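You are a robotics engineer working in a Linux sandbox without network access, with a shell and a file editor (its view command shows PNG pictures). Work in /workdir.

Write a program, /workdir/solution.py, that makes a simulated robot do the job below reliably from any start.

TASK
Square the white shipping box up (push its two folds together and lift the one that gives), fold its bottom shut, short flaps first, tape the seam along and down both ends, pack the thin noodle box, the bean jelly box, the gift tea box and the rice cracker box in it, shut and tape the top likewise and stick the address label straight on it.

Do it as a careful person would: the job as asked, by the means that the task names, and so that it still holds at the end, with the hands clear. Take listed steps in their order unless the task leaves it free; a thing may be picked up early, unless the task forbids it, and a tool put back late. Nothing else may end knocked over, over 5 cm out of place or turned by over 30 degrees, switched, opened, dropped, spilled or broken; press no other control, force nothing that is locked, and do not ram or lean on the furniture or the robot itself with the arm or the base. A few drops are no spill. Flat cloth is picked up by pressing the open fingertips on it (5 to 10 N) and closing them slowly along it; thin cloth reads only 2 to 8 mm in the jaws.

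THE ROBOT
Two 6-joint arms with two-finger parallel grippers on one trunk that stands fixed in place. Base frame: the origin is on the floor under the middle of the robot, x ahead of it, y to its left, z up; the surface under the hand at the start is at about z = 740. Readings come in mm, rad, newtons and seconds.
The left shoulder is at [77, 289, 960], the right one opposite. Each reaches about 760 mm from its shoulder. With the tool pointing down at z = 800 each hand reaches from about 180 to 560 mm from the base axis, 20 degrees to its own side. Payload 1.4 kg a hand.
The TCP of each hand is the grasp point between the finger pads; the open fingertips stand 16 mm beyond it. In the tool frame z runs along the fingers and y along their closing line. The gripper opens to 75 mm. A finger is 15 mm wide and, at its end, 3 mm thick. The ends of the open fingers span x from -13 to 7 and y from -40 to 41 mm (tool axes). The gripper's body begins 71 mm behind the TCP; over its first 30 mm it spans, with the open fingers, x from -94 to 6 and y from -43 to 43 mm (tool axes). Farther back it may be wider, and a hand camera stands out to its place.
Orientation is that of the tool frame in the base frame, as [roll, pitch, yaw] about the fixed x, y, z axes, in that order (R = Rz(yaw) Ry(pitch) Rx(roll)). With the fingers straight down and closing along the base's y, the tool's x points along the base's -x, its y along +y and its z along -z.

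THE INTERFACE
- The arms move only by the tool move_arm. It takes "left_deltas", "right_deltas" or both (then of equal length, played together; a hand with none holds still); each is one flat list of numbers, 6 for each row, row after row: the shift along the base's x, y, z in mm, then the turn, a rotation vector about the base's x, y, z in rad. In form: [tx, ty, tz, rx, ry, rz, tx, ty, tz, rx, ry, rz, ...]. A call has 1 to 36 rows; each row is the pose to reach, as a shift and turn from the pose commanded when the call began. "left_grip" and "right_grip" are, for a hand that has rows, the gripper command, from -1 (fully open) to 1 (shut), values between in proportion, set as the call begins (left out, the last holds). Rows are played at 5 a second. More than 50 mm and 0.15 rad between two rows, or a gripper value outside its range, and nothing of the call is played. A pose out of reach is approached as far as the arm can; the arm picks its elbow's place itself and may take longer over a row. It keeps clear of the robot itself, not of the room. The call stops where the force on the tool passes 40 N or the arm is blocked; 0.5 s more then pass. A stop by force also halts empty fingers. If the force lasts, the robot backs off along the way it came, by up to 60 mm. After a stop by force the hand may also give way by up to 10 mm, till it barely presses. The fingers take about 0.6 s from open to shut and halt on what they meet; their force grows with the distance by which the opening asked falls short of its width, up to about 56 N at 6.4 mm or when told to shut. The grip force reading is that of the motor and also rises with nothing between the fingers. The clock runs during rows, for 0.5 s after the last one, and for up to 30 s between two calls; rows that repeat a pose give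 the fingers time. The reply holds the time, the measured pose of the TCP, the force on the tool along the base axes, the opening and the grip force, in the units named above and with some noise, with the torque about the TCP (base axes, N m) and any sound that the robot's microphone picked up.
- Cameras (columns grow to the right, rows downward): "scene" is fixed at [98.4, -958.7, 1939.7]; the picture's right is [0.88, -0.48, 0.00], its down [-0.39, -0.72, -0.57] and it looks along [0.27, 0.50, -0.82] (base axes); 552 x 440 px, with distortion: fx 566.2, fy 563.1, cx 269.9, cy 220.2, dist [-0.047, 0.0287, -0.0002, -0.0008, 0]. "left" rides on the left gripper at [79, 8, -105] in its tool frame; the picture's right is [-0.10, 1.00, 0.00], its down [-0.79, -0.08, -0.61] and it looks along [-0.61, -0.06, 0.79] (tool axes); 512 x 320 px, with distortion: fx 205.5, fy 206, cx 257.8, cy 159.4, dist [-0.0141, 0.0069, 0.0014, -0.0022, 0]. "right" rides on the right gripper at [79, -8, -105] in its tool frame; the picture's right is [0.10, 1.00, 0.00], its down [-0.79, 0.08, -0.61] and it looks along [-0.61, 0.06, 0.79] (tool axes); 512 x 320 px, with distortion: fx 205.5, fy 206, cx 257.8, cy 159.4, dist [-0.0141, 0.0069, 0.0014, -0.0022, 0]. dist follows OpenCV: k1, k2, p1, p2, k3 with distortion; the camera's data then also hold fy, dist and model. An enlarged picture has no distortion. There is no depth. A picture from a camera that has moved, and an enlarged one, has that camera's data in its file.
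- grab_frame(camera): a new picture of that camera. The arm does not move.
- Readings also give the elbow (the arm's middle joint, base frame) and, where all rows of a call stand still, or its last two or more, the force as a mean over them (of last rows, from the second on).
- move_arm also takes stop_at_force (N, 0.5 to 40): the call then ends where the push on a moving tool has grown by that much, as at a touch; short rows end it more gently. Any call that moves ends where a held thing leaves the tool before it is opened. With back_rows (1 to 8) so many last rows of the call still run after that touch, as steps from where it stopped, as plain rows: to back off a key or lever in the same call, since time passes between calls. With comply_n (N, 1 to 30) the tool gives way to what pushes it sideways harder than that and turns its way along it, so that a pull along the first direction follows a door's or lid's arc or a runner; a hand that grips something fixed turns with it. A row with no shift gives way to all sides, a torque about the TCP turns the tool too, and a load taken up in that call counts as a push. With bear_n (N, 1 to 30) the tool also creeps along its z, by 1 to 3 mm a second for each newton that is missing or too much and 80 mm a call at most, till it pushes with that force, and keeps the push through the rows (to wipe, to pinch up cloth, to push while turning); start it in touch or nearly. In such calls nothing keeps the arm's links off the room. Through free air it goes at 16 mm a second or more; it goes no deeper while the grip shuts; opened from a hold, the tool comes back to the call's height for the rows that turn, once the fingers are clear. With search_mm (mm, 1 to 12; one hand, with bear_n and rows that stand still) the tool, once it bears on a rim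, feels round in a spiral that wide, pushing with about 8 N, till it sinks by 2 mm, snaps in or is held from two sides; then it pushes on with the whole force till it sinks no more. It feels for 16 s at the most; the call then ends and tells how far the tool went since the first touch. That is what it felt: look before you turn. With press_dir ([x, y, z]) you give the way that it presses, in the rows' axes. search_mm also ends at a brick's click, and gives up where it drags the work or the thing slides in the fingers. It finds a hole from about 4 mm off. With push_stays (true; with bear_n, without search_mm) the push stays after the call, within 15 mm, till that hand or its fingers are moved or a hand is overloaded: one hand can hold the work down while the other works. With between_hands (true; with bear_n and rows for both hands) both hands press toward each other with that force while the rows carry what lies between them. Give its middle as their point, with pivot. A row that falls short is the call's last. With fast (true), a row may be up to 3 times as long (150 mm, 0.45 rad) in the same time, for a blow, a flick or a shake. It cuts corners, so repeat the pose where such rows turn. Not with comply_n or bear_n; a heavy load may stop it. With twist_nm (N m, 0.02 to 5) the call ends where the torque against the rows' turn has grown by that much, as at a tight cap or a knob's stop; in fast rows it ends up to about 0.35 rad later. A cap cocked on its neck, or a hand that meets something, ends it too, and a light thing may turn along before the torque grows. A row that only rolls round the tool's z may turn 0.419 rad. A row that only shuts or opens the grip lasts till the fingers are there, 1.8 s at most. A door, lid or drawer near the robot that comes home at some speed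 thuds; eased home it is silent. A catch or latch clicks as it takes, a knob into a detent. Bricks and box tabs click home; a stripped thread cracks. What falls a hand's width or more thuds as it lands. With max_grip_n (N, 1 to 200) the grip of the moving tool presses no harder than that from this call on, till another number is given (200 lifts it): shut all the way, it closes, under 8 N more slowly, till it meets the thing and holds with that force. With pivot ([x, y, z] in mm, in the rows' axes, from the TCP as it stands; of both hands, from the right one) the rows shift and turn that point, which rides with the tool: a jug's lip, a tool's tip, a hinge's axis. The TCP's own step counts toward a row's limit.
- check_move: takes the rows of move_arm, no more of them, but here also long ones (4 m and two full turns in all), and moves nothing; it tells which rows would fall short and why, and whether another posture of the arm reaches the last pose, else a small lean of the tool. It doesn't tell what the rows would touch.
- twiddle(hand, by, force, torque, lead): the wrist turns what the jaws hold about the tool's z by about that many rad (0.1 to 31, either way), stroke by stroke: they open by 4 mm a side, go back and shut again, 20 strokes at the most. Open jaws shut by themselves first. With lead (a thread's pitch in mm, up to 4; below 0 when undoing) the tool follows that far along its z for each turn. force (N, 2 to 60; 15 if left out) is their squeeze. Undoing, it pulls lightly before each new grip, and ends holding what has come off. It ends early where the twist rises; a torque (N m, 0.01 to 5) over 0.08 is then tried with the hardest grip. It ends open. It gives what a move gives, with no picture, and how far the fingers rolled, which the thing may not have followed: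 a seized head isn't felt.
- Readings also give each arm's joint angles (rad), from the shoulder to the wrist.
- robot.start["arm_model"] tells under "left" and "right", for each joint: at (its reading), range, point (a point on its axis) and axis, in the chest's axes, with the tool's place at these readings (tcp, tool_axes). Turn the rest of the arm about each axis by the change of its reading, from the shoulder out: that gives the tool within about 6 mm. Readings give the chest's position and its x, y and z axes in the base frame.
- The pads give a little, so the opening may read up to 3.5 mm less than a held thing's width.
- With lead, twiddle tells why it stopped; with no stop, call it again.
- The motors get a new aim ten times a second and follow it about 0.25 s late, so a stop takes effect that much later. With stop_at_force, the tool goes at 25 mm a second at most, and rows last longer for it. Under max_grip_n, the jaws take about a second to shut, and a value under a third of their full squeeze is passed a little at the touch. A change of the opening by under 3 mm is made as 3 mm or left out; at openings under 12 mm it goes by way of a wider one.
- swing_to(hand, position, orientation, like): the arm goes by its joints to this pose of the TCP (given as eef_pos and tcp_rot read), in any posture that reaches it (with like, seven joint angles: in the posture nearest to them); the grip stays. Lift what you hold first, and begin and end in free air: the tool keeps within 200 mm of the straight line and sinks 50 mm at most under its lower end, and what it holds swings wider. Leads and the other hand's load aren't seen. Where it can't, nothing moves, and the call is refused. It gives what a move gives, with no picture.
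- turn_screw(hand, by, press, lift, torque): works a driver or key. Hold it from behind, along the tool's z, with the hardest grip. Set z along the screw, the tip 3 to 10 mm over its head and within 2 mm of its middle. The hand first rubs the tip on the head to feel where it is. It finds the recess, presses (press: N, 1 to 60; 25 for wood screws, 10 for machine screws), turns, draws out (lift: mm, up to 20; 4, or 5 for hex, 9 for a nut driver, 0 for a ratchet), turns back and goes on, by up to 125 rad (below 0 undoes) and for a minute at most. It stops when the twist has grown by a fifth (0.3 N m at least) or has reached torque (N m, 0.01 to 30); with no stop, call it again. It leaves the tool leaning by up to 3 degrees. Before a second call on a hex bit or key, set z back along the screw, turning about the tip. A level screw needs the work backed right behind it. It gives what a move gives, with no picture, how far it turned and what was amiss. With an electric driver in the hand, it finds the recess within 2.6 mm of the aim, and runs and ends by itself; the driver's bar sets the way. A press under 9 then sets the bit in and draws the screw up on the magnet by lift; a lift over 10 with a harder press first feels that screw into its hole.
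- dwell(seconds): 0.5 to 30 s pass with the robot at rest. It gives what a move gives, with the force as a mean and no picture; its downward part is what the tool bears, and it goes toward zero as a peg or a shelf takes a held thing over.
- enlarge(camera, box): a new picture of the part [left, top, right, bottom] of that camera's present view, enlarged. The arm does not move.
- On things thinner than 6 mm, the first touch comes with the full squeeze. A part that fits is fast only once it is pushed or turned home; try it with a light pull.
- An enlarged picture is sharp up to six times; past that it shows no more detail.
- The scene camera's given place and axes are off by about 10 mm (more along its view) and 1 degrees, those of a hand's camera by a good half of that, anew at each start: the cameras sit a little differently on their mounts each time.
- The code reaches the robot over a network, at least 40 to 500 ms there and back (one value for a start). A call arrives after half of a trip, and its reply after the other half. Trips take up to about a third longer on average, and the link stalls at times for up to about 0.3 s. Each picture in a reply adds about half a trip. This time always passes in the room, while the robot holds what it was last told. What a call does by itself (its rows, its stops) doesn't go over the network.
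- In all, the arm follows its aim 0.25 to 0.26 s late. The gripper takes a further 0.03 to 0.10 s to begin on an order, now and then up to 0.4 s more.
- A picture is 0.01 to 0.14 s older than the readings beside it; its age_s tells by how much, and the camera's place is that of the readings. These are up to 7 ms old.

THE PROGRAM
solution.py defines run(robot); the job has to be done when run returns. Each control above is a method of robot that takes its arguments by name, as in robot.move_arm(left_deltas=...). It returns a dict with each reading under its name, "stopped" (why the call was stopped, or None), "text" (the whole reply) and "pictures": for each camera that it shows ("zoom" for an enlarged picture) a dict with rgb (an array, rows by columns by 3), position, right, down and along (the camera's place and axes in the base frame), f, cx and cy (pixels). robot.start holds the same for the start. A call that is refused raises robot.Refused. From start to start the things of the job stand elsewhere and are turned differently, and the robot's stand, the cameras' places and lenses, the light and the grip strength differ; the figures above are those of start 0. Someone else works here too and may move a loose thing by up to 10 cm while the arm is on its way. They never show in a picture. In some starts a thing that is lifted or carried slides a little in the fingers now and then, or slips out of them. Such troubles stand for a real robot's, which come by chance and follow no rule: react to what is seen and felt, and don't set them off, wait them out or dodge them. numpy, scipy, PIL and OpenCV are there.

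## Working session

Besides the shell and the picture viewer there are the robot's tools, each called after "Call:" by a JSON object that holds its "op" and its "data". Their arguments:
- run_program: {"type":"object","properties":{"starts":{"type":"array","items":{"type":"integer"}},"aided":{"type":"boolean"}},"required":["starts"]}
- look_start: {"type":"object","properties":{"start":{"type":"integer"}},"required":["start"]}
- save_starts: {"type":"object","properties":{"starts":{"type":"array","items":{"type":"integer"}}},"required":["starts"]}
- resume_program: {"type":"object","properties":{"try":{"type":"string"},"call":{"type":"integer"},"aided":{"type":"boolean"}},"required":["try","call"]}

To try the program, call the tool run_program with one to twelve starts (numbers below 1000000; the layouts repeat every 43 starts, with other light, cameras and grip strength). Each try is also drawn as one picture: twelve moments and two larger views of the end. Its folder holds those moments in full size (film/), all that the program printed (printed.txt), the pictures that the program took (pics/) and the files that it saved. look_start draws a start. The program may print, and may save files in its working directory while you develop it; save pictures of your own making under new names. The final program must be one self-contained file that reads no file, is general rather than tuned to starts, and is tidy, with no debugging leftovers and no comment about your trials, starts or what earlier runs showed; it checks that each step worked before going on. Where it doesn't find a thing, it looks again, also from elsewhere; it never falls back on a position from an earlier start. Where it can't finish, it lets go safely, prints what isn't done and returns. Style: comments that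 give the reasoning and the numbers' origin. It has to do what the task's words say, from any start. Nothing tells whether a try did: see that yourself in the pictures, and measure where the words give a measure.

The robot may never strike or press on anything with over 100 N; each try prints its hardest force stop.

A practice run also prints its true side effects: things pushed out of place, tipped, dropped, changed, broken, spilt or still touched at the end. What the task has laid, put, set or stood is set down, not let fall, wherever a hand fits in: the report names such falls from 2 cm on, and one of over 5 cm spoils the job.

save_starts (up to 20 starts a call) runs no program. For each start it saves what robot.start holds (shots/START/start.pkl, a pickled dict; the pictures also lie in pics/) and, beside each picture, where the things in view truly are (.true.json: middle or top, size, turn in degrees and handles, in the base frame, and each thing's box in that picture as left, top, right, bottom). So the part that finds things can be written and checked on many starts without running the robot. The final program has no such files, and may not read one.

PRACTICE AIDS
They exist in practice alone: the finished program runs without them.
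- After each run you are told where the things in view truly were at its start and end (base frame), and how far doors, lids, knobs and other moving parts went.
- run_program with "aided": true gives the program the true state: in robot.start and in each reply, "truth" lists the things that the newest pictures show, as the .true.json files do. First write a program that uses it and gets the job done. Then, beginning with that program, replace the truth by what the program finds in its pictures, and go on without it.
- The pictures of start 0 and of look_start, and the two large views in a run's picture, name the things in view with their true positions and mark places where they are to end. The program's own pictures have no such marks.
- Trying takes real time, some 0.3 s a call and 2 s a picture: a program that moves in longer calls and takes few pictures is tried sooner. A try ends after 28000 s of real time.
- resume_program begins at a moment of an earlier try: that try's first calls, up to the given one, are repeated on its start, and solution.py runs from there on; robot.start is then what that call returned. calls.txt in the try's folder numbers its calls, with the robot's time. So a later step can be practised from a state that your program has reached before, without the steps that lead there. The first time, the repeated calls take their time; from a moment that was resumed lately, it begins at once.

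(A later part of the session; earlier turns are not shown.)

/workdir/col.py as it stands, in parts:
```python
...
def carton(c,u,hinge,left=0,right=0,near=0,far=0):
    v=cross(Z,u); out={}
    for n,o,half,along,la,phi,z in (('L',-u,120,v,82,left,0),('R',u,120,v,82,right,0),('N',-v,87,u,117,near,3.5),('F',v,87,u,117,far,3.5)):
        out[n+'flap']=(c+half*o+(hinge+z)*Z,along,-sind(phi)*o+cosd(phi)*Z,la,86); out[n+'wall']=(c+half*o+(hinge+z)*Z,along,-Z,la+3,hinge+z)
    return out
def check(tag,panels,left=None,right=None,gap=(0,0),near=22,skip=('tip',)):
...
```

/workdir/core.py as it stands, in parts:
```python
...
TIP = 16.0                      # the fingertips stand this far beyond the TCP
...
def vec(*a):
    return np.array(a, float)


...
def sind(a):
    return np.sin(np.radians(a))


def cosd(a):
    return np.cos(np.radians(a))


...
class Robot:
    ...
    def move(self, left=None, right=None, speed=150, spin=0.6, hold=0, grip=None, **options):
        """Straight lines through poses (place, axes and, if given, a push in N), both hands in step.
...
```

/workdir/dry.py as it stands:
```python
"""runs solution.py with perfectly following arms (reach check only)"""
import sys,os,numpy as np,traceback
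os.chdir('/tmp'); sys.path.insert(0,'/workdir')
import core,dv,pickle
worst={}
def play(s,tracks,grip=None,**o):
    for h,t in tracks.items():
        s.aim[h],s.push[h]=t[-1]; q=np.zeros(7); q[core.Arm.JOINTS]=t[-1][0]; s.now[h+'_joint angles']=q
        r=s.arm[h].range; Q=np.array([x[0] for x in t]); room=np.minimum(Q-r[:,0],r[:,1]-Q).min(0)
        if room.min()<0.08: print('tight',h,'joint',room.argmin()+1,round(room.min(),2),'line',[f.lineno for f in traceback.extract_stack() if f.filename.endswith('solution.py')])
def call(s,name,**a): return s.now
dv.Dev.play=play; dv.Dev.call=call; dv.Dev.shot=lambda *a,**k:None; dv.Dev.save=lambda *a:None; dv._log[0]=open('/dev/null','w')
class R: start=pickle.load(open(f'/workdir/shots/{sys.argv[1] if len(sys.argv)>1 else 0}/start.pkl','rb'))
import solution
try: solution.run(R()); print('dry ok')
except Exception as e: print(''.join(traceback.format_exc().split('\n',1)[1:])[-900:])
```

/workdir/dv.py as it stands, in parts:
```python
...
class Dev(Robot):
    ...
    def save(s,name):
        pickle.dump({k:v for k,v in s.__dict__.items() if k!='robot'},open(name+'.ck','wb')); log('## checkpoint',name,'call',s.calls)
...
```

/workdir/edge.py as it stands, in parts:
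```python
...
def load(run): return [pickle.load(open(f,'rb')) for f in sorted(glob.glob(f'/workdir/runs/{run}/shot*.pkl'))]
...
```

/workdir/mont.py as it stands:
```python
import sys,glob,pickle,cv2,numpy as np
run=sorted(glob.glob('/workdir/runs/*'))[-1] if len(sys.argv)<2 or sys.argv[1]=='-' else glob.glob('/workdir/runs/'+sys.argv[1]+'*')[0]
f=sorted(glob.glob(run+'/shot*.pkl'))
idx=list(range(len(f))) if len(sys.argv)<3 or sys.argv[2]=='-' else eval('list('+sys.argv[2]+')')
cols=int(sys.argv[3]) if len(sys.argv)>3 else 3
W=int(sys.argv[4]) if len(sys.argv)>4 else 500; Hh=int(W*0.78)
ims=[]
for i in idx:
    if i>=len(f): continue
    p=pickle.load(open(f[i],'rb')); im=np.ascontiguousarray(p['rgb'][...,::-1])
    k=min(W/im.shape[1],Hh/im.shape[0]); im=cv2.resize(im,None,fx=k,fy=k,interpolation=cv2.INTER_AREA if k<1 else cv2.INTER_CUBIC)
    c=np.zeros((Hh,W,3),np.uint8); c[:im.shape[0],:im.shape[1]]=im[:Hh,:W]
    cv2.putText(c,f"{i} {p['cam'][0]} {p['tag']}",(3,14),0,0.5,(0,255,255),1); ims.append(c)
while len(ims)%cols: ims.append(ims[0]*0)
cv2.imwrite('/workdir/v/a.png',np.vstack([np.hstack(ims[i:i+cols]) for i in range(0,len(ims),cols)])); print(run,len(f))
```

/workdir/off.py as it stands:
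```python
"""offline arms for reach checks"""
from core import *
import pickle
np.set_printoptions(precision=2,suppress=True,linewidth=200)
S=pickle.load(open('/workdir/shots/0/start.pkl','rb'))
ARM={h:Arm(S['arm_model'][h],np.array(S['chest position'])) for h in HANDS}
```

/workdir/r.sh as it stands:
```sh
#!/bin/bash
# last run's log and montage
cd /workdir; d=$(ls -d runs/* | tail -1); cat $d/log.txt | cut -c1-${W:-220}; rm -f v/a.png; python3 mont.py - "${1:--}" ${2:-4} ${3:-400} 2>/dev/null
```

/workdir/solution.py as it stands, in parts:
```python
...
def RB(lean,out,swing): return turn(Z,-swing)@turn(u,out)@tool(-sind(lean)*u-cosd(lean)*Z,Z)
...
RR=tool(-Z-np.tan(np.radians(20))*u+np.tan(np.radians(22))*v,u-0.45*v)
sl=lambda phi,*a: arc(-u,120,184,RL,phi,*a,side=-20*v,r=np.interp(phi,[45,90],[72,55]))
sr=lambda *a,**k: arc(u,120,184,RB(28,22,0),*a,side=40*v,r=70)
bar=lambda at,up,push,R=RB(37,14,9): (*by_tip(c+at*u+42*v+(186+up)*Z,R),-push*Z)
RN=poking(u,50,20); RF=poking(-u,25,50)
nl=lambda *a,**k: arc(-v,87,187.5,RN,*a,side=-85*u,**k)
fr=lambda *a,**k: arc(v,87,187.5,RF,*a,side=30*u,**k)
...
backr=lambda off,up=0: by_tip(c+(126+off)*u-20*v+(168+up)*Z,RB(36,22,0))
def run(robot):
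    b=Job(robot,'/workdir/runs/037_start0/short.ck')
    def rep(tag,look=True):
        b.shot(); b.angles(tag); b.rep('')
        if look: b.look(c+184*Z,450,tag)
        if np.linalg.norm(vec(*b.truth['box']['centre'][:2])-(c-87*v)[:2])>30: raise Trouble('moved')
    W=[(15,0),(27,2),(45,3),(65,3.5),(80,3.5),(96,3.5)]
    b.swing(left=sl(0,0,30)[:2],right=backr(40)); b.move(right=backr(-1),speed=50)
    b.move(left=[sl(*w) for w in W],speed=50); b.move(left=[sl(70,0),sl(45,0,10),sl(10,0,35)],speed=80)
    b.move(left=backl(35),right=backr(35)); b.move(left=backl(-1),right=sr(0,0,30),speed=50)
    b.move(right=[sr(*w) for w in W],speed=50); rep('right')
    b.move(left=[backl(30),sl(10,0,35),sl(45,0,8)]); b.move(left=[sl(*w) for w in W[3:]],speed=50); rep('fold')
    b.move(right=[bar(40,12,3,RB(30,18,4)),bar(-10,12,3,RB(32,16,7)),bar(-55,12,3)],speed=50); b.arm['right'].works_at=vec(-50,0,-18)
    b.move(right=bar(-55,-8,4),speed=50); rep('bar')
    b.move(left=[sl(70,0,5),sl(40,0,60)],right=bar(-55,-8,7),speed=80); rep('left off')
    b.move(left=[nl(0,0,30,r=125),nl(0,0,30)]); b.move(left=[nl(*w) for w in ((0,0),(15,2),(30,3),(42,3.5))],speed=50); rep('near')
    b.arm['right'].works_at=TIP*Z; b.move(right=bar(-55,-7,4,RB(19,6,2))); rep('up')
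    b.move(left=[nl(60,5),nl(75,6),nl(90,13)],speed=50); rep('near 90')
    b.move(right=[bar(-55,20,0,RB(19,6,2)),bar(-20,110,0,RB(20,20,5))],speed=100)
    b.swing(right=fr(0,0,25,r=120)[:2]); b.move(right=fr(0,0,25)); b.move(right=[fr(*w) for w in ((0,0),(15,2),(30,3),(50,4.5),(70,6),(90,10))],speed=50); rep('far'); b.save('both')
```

Call:
{"op": "resume_program", "data": {"try": "037_start0", "call": 72, "aided": true}}

```text
start 0: the program crashed; ended at 171 s after 30 calls; force stops 0; side effects: gift carton left bottom is still touched; gift carton front bottom is still touched; picture: runs/046_start0/film.png
truly, at the start (base frame, mm): white shipping box middle [407.0, -203.0, 742.0], turned -99.0 degrees; thin noodle box middle [559.0, 148.0, 754.0], turned -15.0 degrees; white shipping box inside top [363.0, -196.0, 828.0], turned -99.0 degrees; bean jelly box middle [393.0, -26.0, 755.0], turned -8.0 degrees; gift tea box middle [407.0, 55.0, 760.0], turned -1.0 degrees; rice cracker box middle [396.0, 154.0, 760.0], turned -90.0 degrees; address label middle [597.0, -10.0, 815.0], turned -67.0 degrees; white shipping box left bottom flap middle [324.0, -154.0, 749.0], turned to 0.0 degrees (shut 90.0, open 0.0); white shipping box front bottom flap middle [315.0, -188.0, 742.0], turned to 0.0 degrees (shut 90.0, open 0.0); white shipping box left wall middle [413.0, -168.0, 749.0], turned to 2.0 degrees (shut 90.0, open 0.0); white shipping box back bottom flap middle [287.0, -355.0, 752.0], turned to 0.0 degrees (shut 90.0, open 0.0); white shipping box back wall middle [380.0, -371.0, 752.0], turned to 178.0 degrees (shut 90.0, open 0.0); white shipping box left top flap middle [502.0, -183.0, 749.0], turned to 0.0 degrees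 (shut 90.0, open 0.0); white shipping box front top flap middle [500.0, -218.0, 742.0], turned to 0.0 degrees (shut 90.0, open 0.0); white shipping box right bottom flap middle [285.0, -391.0, 745.0], turned to -0.0 degrees (shut 90.0, open 0.0); white shipping box right wall middle [374.0, -405.0, 745.0], turned to 2.0 degrees (shut 90.0, open 0.0)
truly, at the end (base frame, mm): white shipping box middle [323.0, -241.0, 876.0], turned -107.0 degrees; thin noodle box middle [559.0, 148.0, 754.0], turned -15.0 degrees; bean jelly box middle [393.0, -26.0, 755.0], turned -8.0 degrees; rice cracker box middle [396.0, 154.0, 760.0], turned -90.0 degrees; address label middle [597.0, -10.0, 815.0], turned -67.0 degrees; white shipping box left bottom flap middle [431.0, -191.0, 920.0], turned to 94.4 degrees (shut 90.0, open 0.0); white shipping box back bottom flap middle [491.0, -290.0, 970.0], turned to -1.2 degrees (shut 90.0, open 0.0); white shipping box front bottom flap middle [349.0, -249.0, 961.0], turned to 38.6 degrees (shut 90.0, open 0.0); white shipping box back wall middle [490.0, -290.0, 876.0], turned to 88.8 degrees (shut 90.0, open 0.0); white shipping box left wall middle [443.0, -149.0, 876.0], turned to 91.2 degrees (shut 90.0, open 0.0); white shipping box right bottom flap middle [382.0, -340.0, 925.0], turned to 87.8 degrees (shut 90.0, open 0.0); white shipping box front top flap middle [321.0, -241.0, 783.0], turned to -2.7 degrees (shut 90.0, open 0.0); white shipping box right wall middle [370.0, -382.0, 876.0], turned to 91.2 degrees (shut 90.0, open 0.0); white shipping box back top flap middle [488.0, -289.0, 783.0], turned to 3.0 degrees (shut 90.0, open 0.0); white shipping box left top flap middle [443.0, -150.0, 786.0], turned to 1.2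 degrees (shut 90.0, open 0.0); white shipping box right top flap middle [370.0, -382.0, 787.0], turned to -0.0 degrees (shut 90.0, open 0.0)
truly, parts that move: white shipping box left bottom flap turns from 90 (shut) to 0 (open) degrees: 0 at the start, 0 to 97.6 on the way, 94.4 at the end; white shipping box front bottom flap turns from 90 (shut) to 0 (open) degrees: 0 at the start, -1.5 to 38.6 on the way, 38.6 at the end; white shipping box left wall turns from 90 (shut) to 0 (open) degrees: 2 at the start, 2 to 92.2 on the way, 91.2 at the end; white shipping box back bottom flap turns from 90 (shut) to 0 (open) degrees: 0 at the start, -1.5 to 0 on the way, -1.2 at the end; white shipping box back wall turns from 90 (shut) to 0 (open) degrees: 178 at the start, 87.8 to 178 on the way, 88.8 at the end; white shipping box left top flap turns from 90 (shut) to 0 (open) degrees: 0 at the start, 0 to 1.3 on the way, 1.2 at the end; white shipping box front top flap turns from 90 (shut) to 0 (open) degrees: 0 at the start, -2.7 to 1.6 on the way, -2.7 at the end; white shipping box right bottom flap turns from 90 (shut) to 0 (open) degrees: -0 at the start, -0 to 109.3 on the way, 87.8 at the end
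Traceback (most recent call last):
  File "solution.py", line 36, in run
    b.move(left=[nl(60,5),nl(75,6),nl(90,13)],speed=50); rep('near 90')
                                                         ~~~^^^^^^^^^^^
  File "solution.py", line 24, in rep
    if np.linalg.norm(vec(*b.truth['box']['centre'][:2])-(c-87*v)[:2])>30: raise Trouble('moved')
                                                                           ^^^^^^^^^^^^^^^^^^^^^^
core.Trouble: moved
```

```bash
cd /workdir && ./r.sh "[5,7,9,11,13,15]" 3 450
```

```text
   ang right backB=-2 backT=2 backW=92 frontB=-2 leftB=42 leftT=1 leftW=88 rightB=94 rightT=-0 rightW=88 ('box', [291.0, -267.0, 876.0], -94.0, 90)
 t=141.8 l tip=[ 421.4 -152.8  891.9] e=[1.4 0.6 1.9] er=[-0.  -0.6 -0.2] F=[-0.9  0.8  0.1] g=0.0
 t=141.8 r tip=[ 408.8 -330.7  922.7] e=[-1.1 -3.7  1.1] er=[-0.2 -0.2 -0.4] F=[-1.2 -1.9  3.7] g=0.0
   ang fold backB=-2 backT=1 backW=92 frontB=-2 leftB=90 leftT=1 leftW=88 rightB=94 rightT=-0 rightW=88 ('box', [291.0, -266.0, 876.0], -94.0, 90)
 t=147.9 l tip=[ 359.4 -210.   928.4] e=[ 1.3 -1.4  5.1] er=[-0.7 -0.5  0. ] F=[ 1.2 -1.3  4.8] g=0.0
 t=147.9 r tip=[ 408.5 -330.7  922.3] e=[-1.4 -3.7  0.7] er=[-0.3 -0.1 -0.4] F=[-1.  -0.8  3.3] g=0.0
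   ang bar backB=-2 backT=2 backW=92 frontB=-2 frontT=0 leftB=94 leftT=1 leftW=88 rightB=105 rightW=88 ('box', [294.0, -253.0, 876.0], -93.0, 90)
 t=153.2 l tip=[ 357.2 -207.2  924. ] e=[-0.7  1.3  0.9] er=[0.3 0.3 0. ] F=[0.  0.2 2.5] g=0.0
 t=153.2 r tip=[ 420.5 -231.2  914.7] e=[ 1.2 -8.  -2.8] er=[-2.7  0.  -1.1] F=[-5.1 -2.6  4.5] g=0.0
   ang left off backB=-2 backT=1 backW=92 frontB=-2 frontT=0 leftB=96 leftT=1 leftW=88 rightB=109 rightT=-0 rightW=88 ('box', [294.0, -253.0, 876.0], -93.0, 90)
 t=156.6 l tip=[ 358.6 -148.7 1016.8] e=[-3.7 -2.5 -7.1] er=[ 0.2  0.4 -0.3] F=[-2.2  2.8 -3.2] g=0.0
 t=156.6 r tip=[ 419.9 -231.2  911.1] e=[ 0.7 -8.1 -6.5] er=[-2.2  0.5 -1.2] F=[-0.3 -2.8  7.3] g=0.0
   ang near backB=-1 backT=3 backW=88 frontB=19 frontT=-0 leftB=96 leftT=1 leftW=92 rightB=108 rightT=-0 rightW=92 ('box', [307.0, -253.0, 876.0], -98.0, 90)
 t=164.4 l tip=[ 329.9 -187.   997.8] e=[-2.4 -0.3 11.4] er=[-1.3 -0.3 -0.6] F=[-3.9  0.3  4.9] g=0.0
 t=164.4 r tip=[ 422.9 -231.5  911.6] e=[ 3.5 -8.4 -6. ] er=[-2.2 -0.2 -1.2] F=[ 1.6 -0.9  4.7] g=0.0
   ang up backB=-1 backT=4 backW=88 frontB=18 frontT=-1 leftB=98 leftT=1 leftW=92 rightB=88 rightW=92 ('box', [308.0, -253.0, 876.0], -98.0, 90)
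 t=166.3 l tip=[ 329.9 -187.   997.8] e=[-2.4 -0.3 11.4] er=[-1.3 -0.3 -0.6] F=[-5.   2.4  3.1] g=0.0
 t=166.3 r tip=[ 419.4 -230.9  911.4] e=[ 0.2 -7.9 -7.4] er=[-1.5  0.3 -0.9] F=[-1.9 -1.   1.2] g=0.0
   ang near 90 backB=-1 backT=3 backW=89 frontB=39 frontT=-3 leftB=94 leftT=1 leftW=91 rightB=88 rightT=-0 rightW=91 ('box', [323.0, -241.0, 876.0], -107.0, 90)
 t=170.1 l tip=[ 327.5 -179.6  912. ] e=[-25.6   7.7 -19.5] er=[ 4.3  3.5 -3.5] F=[-2.7 -1.8 14.9] g=0.0
 t=170.1 r tip=[ 432.3 -231.6  917.9] e=[12.4 -8.6 -1.1] er=[-1.5 -2.3 -1.4] F=[ 3.5 -1.9  5.2] g=0.0
/workdir/runs/046_start0 14
```

View /workdir/v/a.png

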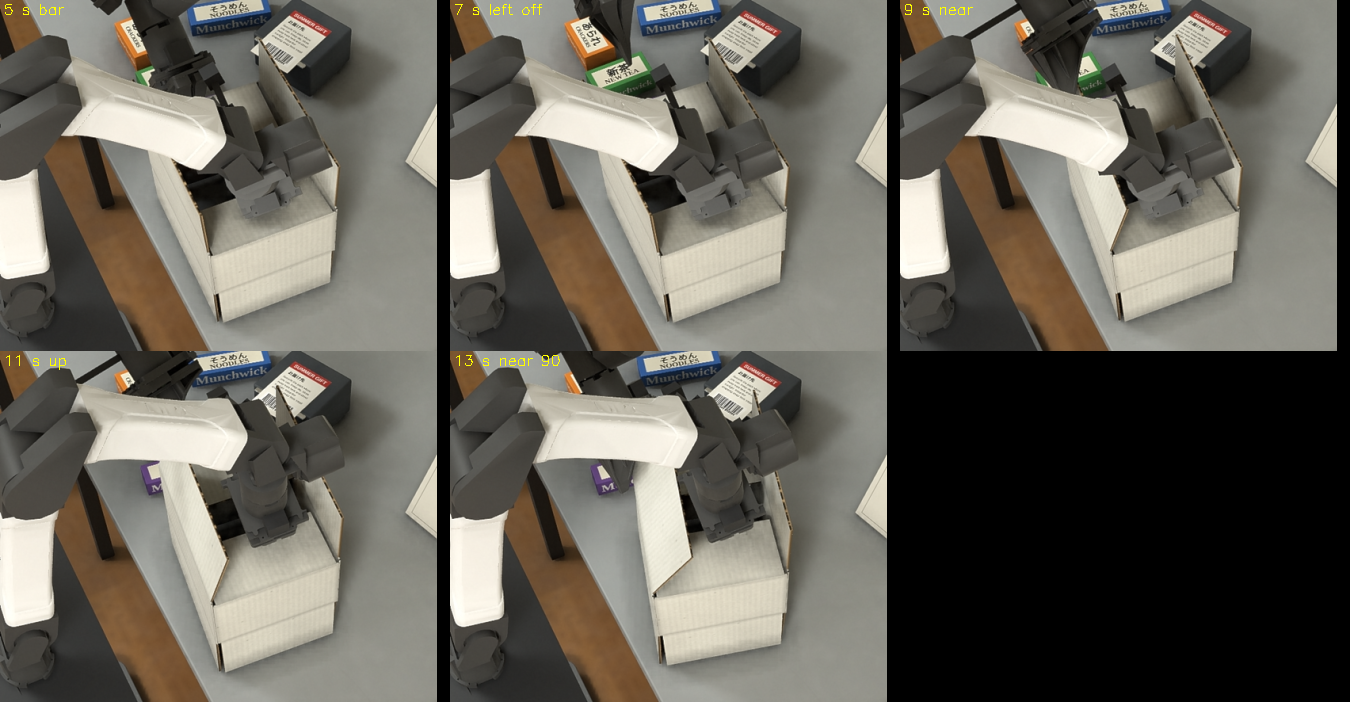

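```bash
cd /workdir && python3 - <<'E'
s=open('solution.py').read()
s=s.replace("r=np.interp(phi,[45,90],[72,55])","r=np.interp(phi,[45,90],[72,46])")
s=s.replace("[sl(*w) for w in W[3:]]","[sl(*w) for w in ((65,4),(80,5.5),(96,7))]")
s=s.replace("bar(40,12,3,RB(30,18,4)),bar(-10,12,3,RB(32,16,7)),bar(-55,12,3)","bar(40,20,2,RB(30,18,4)),bar(-10,22,1.5,RB(32,16,7)),bar(-61,20,1.5)").replace("bar(-55,","bar(-61,")
a=s.index("    b.move(left=[nl(0,0,30,r=125)"); e=s.index("    b.move(right=[bar(-61,20,0,RB(19")
s=s[:a]+'''    b.move(left=[cam(-8,0,40),cam(-8,0,12)]); b.move(left=cam(-4,0,-2),speed=40); b.save('bar')
    b.move(left=[cam(0,9),cam(10,8.5),cam(20,6.5)],speed=40); rep('20')
    b.move(left=[cam(30,5.5),cam(42,5)],speed=40); rep('near')
    b.arm['right'].works_at=TIP*Z; b.move(right=bar(-61,-7,4,RB(19,6,2)))
    b.move(left=[cam(55,5),nl(70,6),nl(90,13)],speed=50); rep('near 90')
'''+s[e:]
s=s.replace("side=-85*u","side=-60*u").replace("def run(","""def cam(phi,down,up=0):
    edge=c-60*u+(86*sind(phi)-88)*v+(187.5+86*cosd(phi)+up)*Z
    return edge-RN@vec(-25,11*np.sign(RN[2,1])*-1,-8),RN,down*(0.25*v-Z)
def run(""")
open('solution.py','w').write(s)
E
python3 dry.py; cat > t4.py <<'E'
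from col import *
from solution import *
for h,e in pickle.load(open('cal0.pkl','rb')).items(): ARM[h].error=e
check('c',carton(c,u,184,96,96),sl(96),bar(-61,-8,3))
for n in (0,20,42): check('a',carton(c,u,184,96,96,n),cam(n,0),bar(-61,-8,3))
for n in (42,55): check('a',carton(c,u,184,96,96,n),cam(n,0),bar(-61,-7,4,RB(19,6,2)))
for n in (70,90): check('a',carton(c,u,184,96,96,n),nl(n,0),bar(-61,-7,4,RB(19,6,2)))
for p in (cam(0,0),cam(55,0),nl(70)): t=p[0]+16*p[1][:,2]-c; print(t@u,t@v,t[2])
E
python3 t4.py
```

```text
dry ok
c | l room 1.01 finger-Lflap 8 finger-Lwall 17 plate-Nflap 18 | r room 0.39 finger-Lflap 4 finger-Rflap -4 j5-Fflap 19 | finger/camera 26
a | l room 0.66 finger-Nflap 0 | r room 0.39 finger-Lflap 4 finger-Rflap -4 j5-Fflap 19 | finger/camera 31
a | l room 0.69 finger-Nflap 0 | r room 0.39 finger-Lflap 4 finger-Rflap -4 j5-Fflap 19 | finger/camera 20
a | l room 0.72 finger-Nflap -0 | r room 0.39 finger-Lflap 4 finger-Rflap -4 roll-Nflap 3 j5-Fflap 19 | plate/camera 16
a | l room 0.72 finger-Nflap -0 | r room 0.40 finger-Lflap 15 plate-Nflap 17 plate-Fflap 11 | plate/camera -16
a | l room 0.74 finger-Nflap -1 | r room 0.40 finger-Lflap 15 plate-Nflap 4 plate-Fflap 11 | plate/camera -6
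a | l room 0.77 finger-Nflap 8 | r room 0.40 finger-Lflap 15 plate-Nflap 6 plate-Fflap 11 | plate/camera 20
a | l room 0.78 finger-Lflap 16 finger-Lwall 22 finger-Nflap 10 | r room 0.40 finger-Lflap 15 finger-Nflap 20 plate-Fflap 11 | finger/finger 38
-27.528934458321807 -102.78594297981995 266.4995862418318
-27.528934458321796 -32.33886717096668 229.82715976802183
-59.999999999999986 -28.134089339529154 217.43886147319222
```

```bash
cd /workdir && ls
```

```text
__pycache__
cal0.pkl
cal1.pkl
cal7.pkl
calib.py
calib2.py
calib3.py
col.py
core.py
core_old.py
dev.py
dry.py
dv.py
edge.py
gr2.py
gunreach.py
job.py
kin.py
layouts.py
mkcal.py
mont.py
off.py
pics
r.sh
reach.py
rect.py
runs
shots
solution.py
start0
t1.py
t2.py
t3.py
t4.py
top.py
v
```

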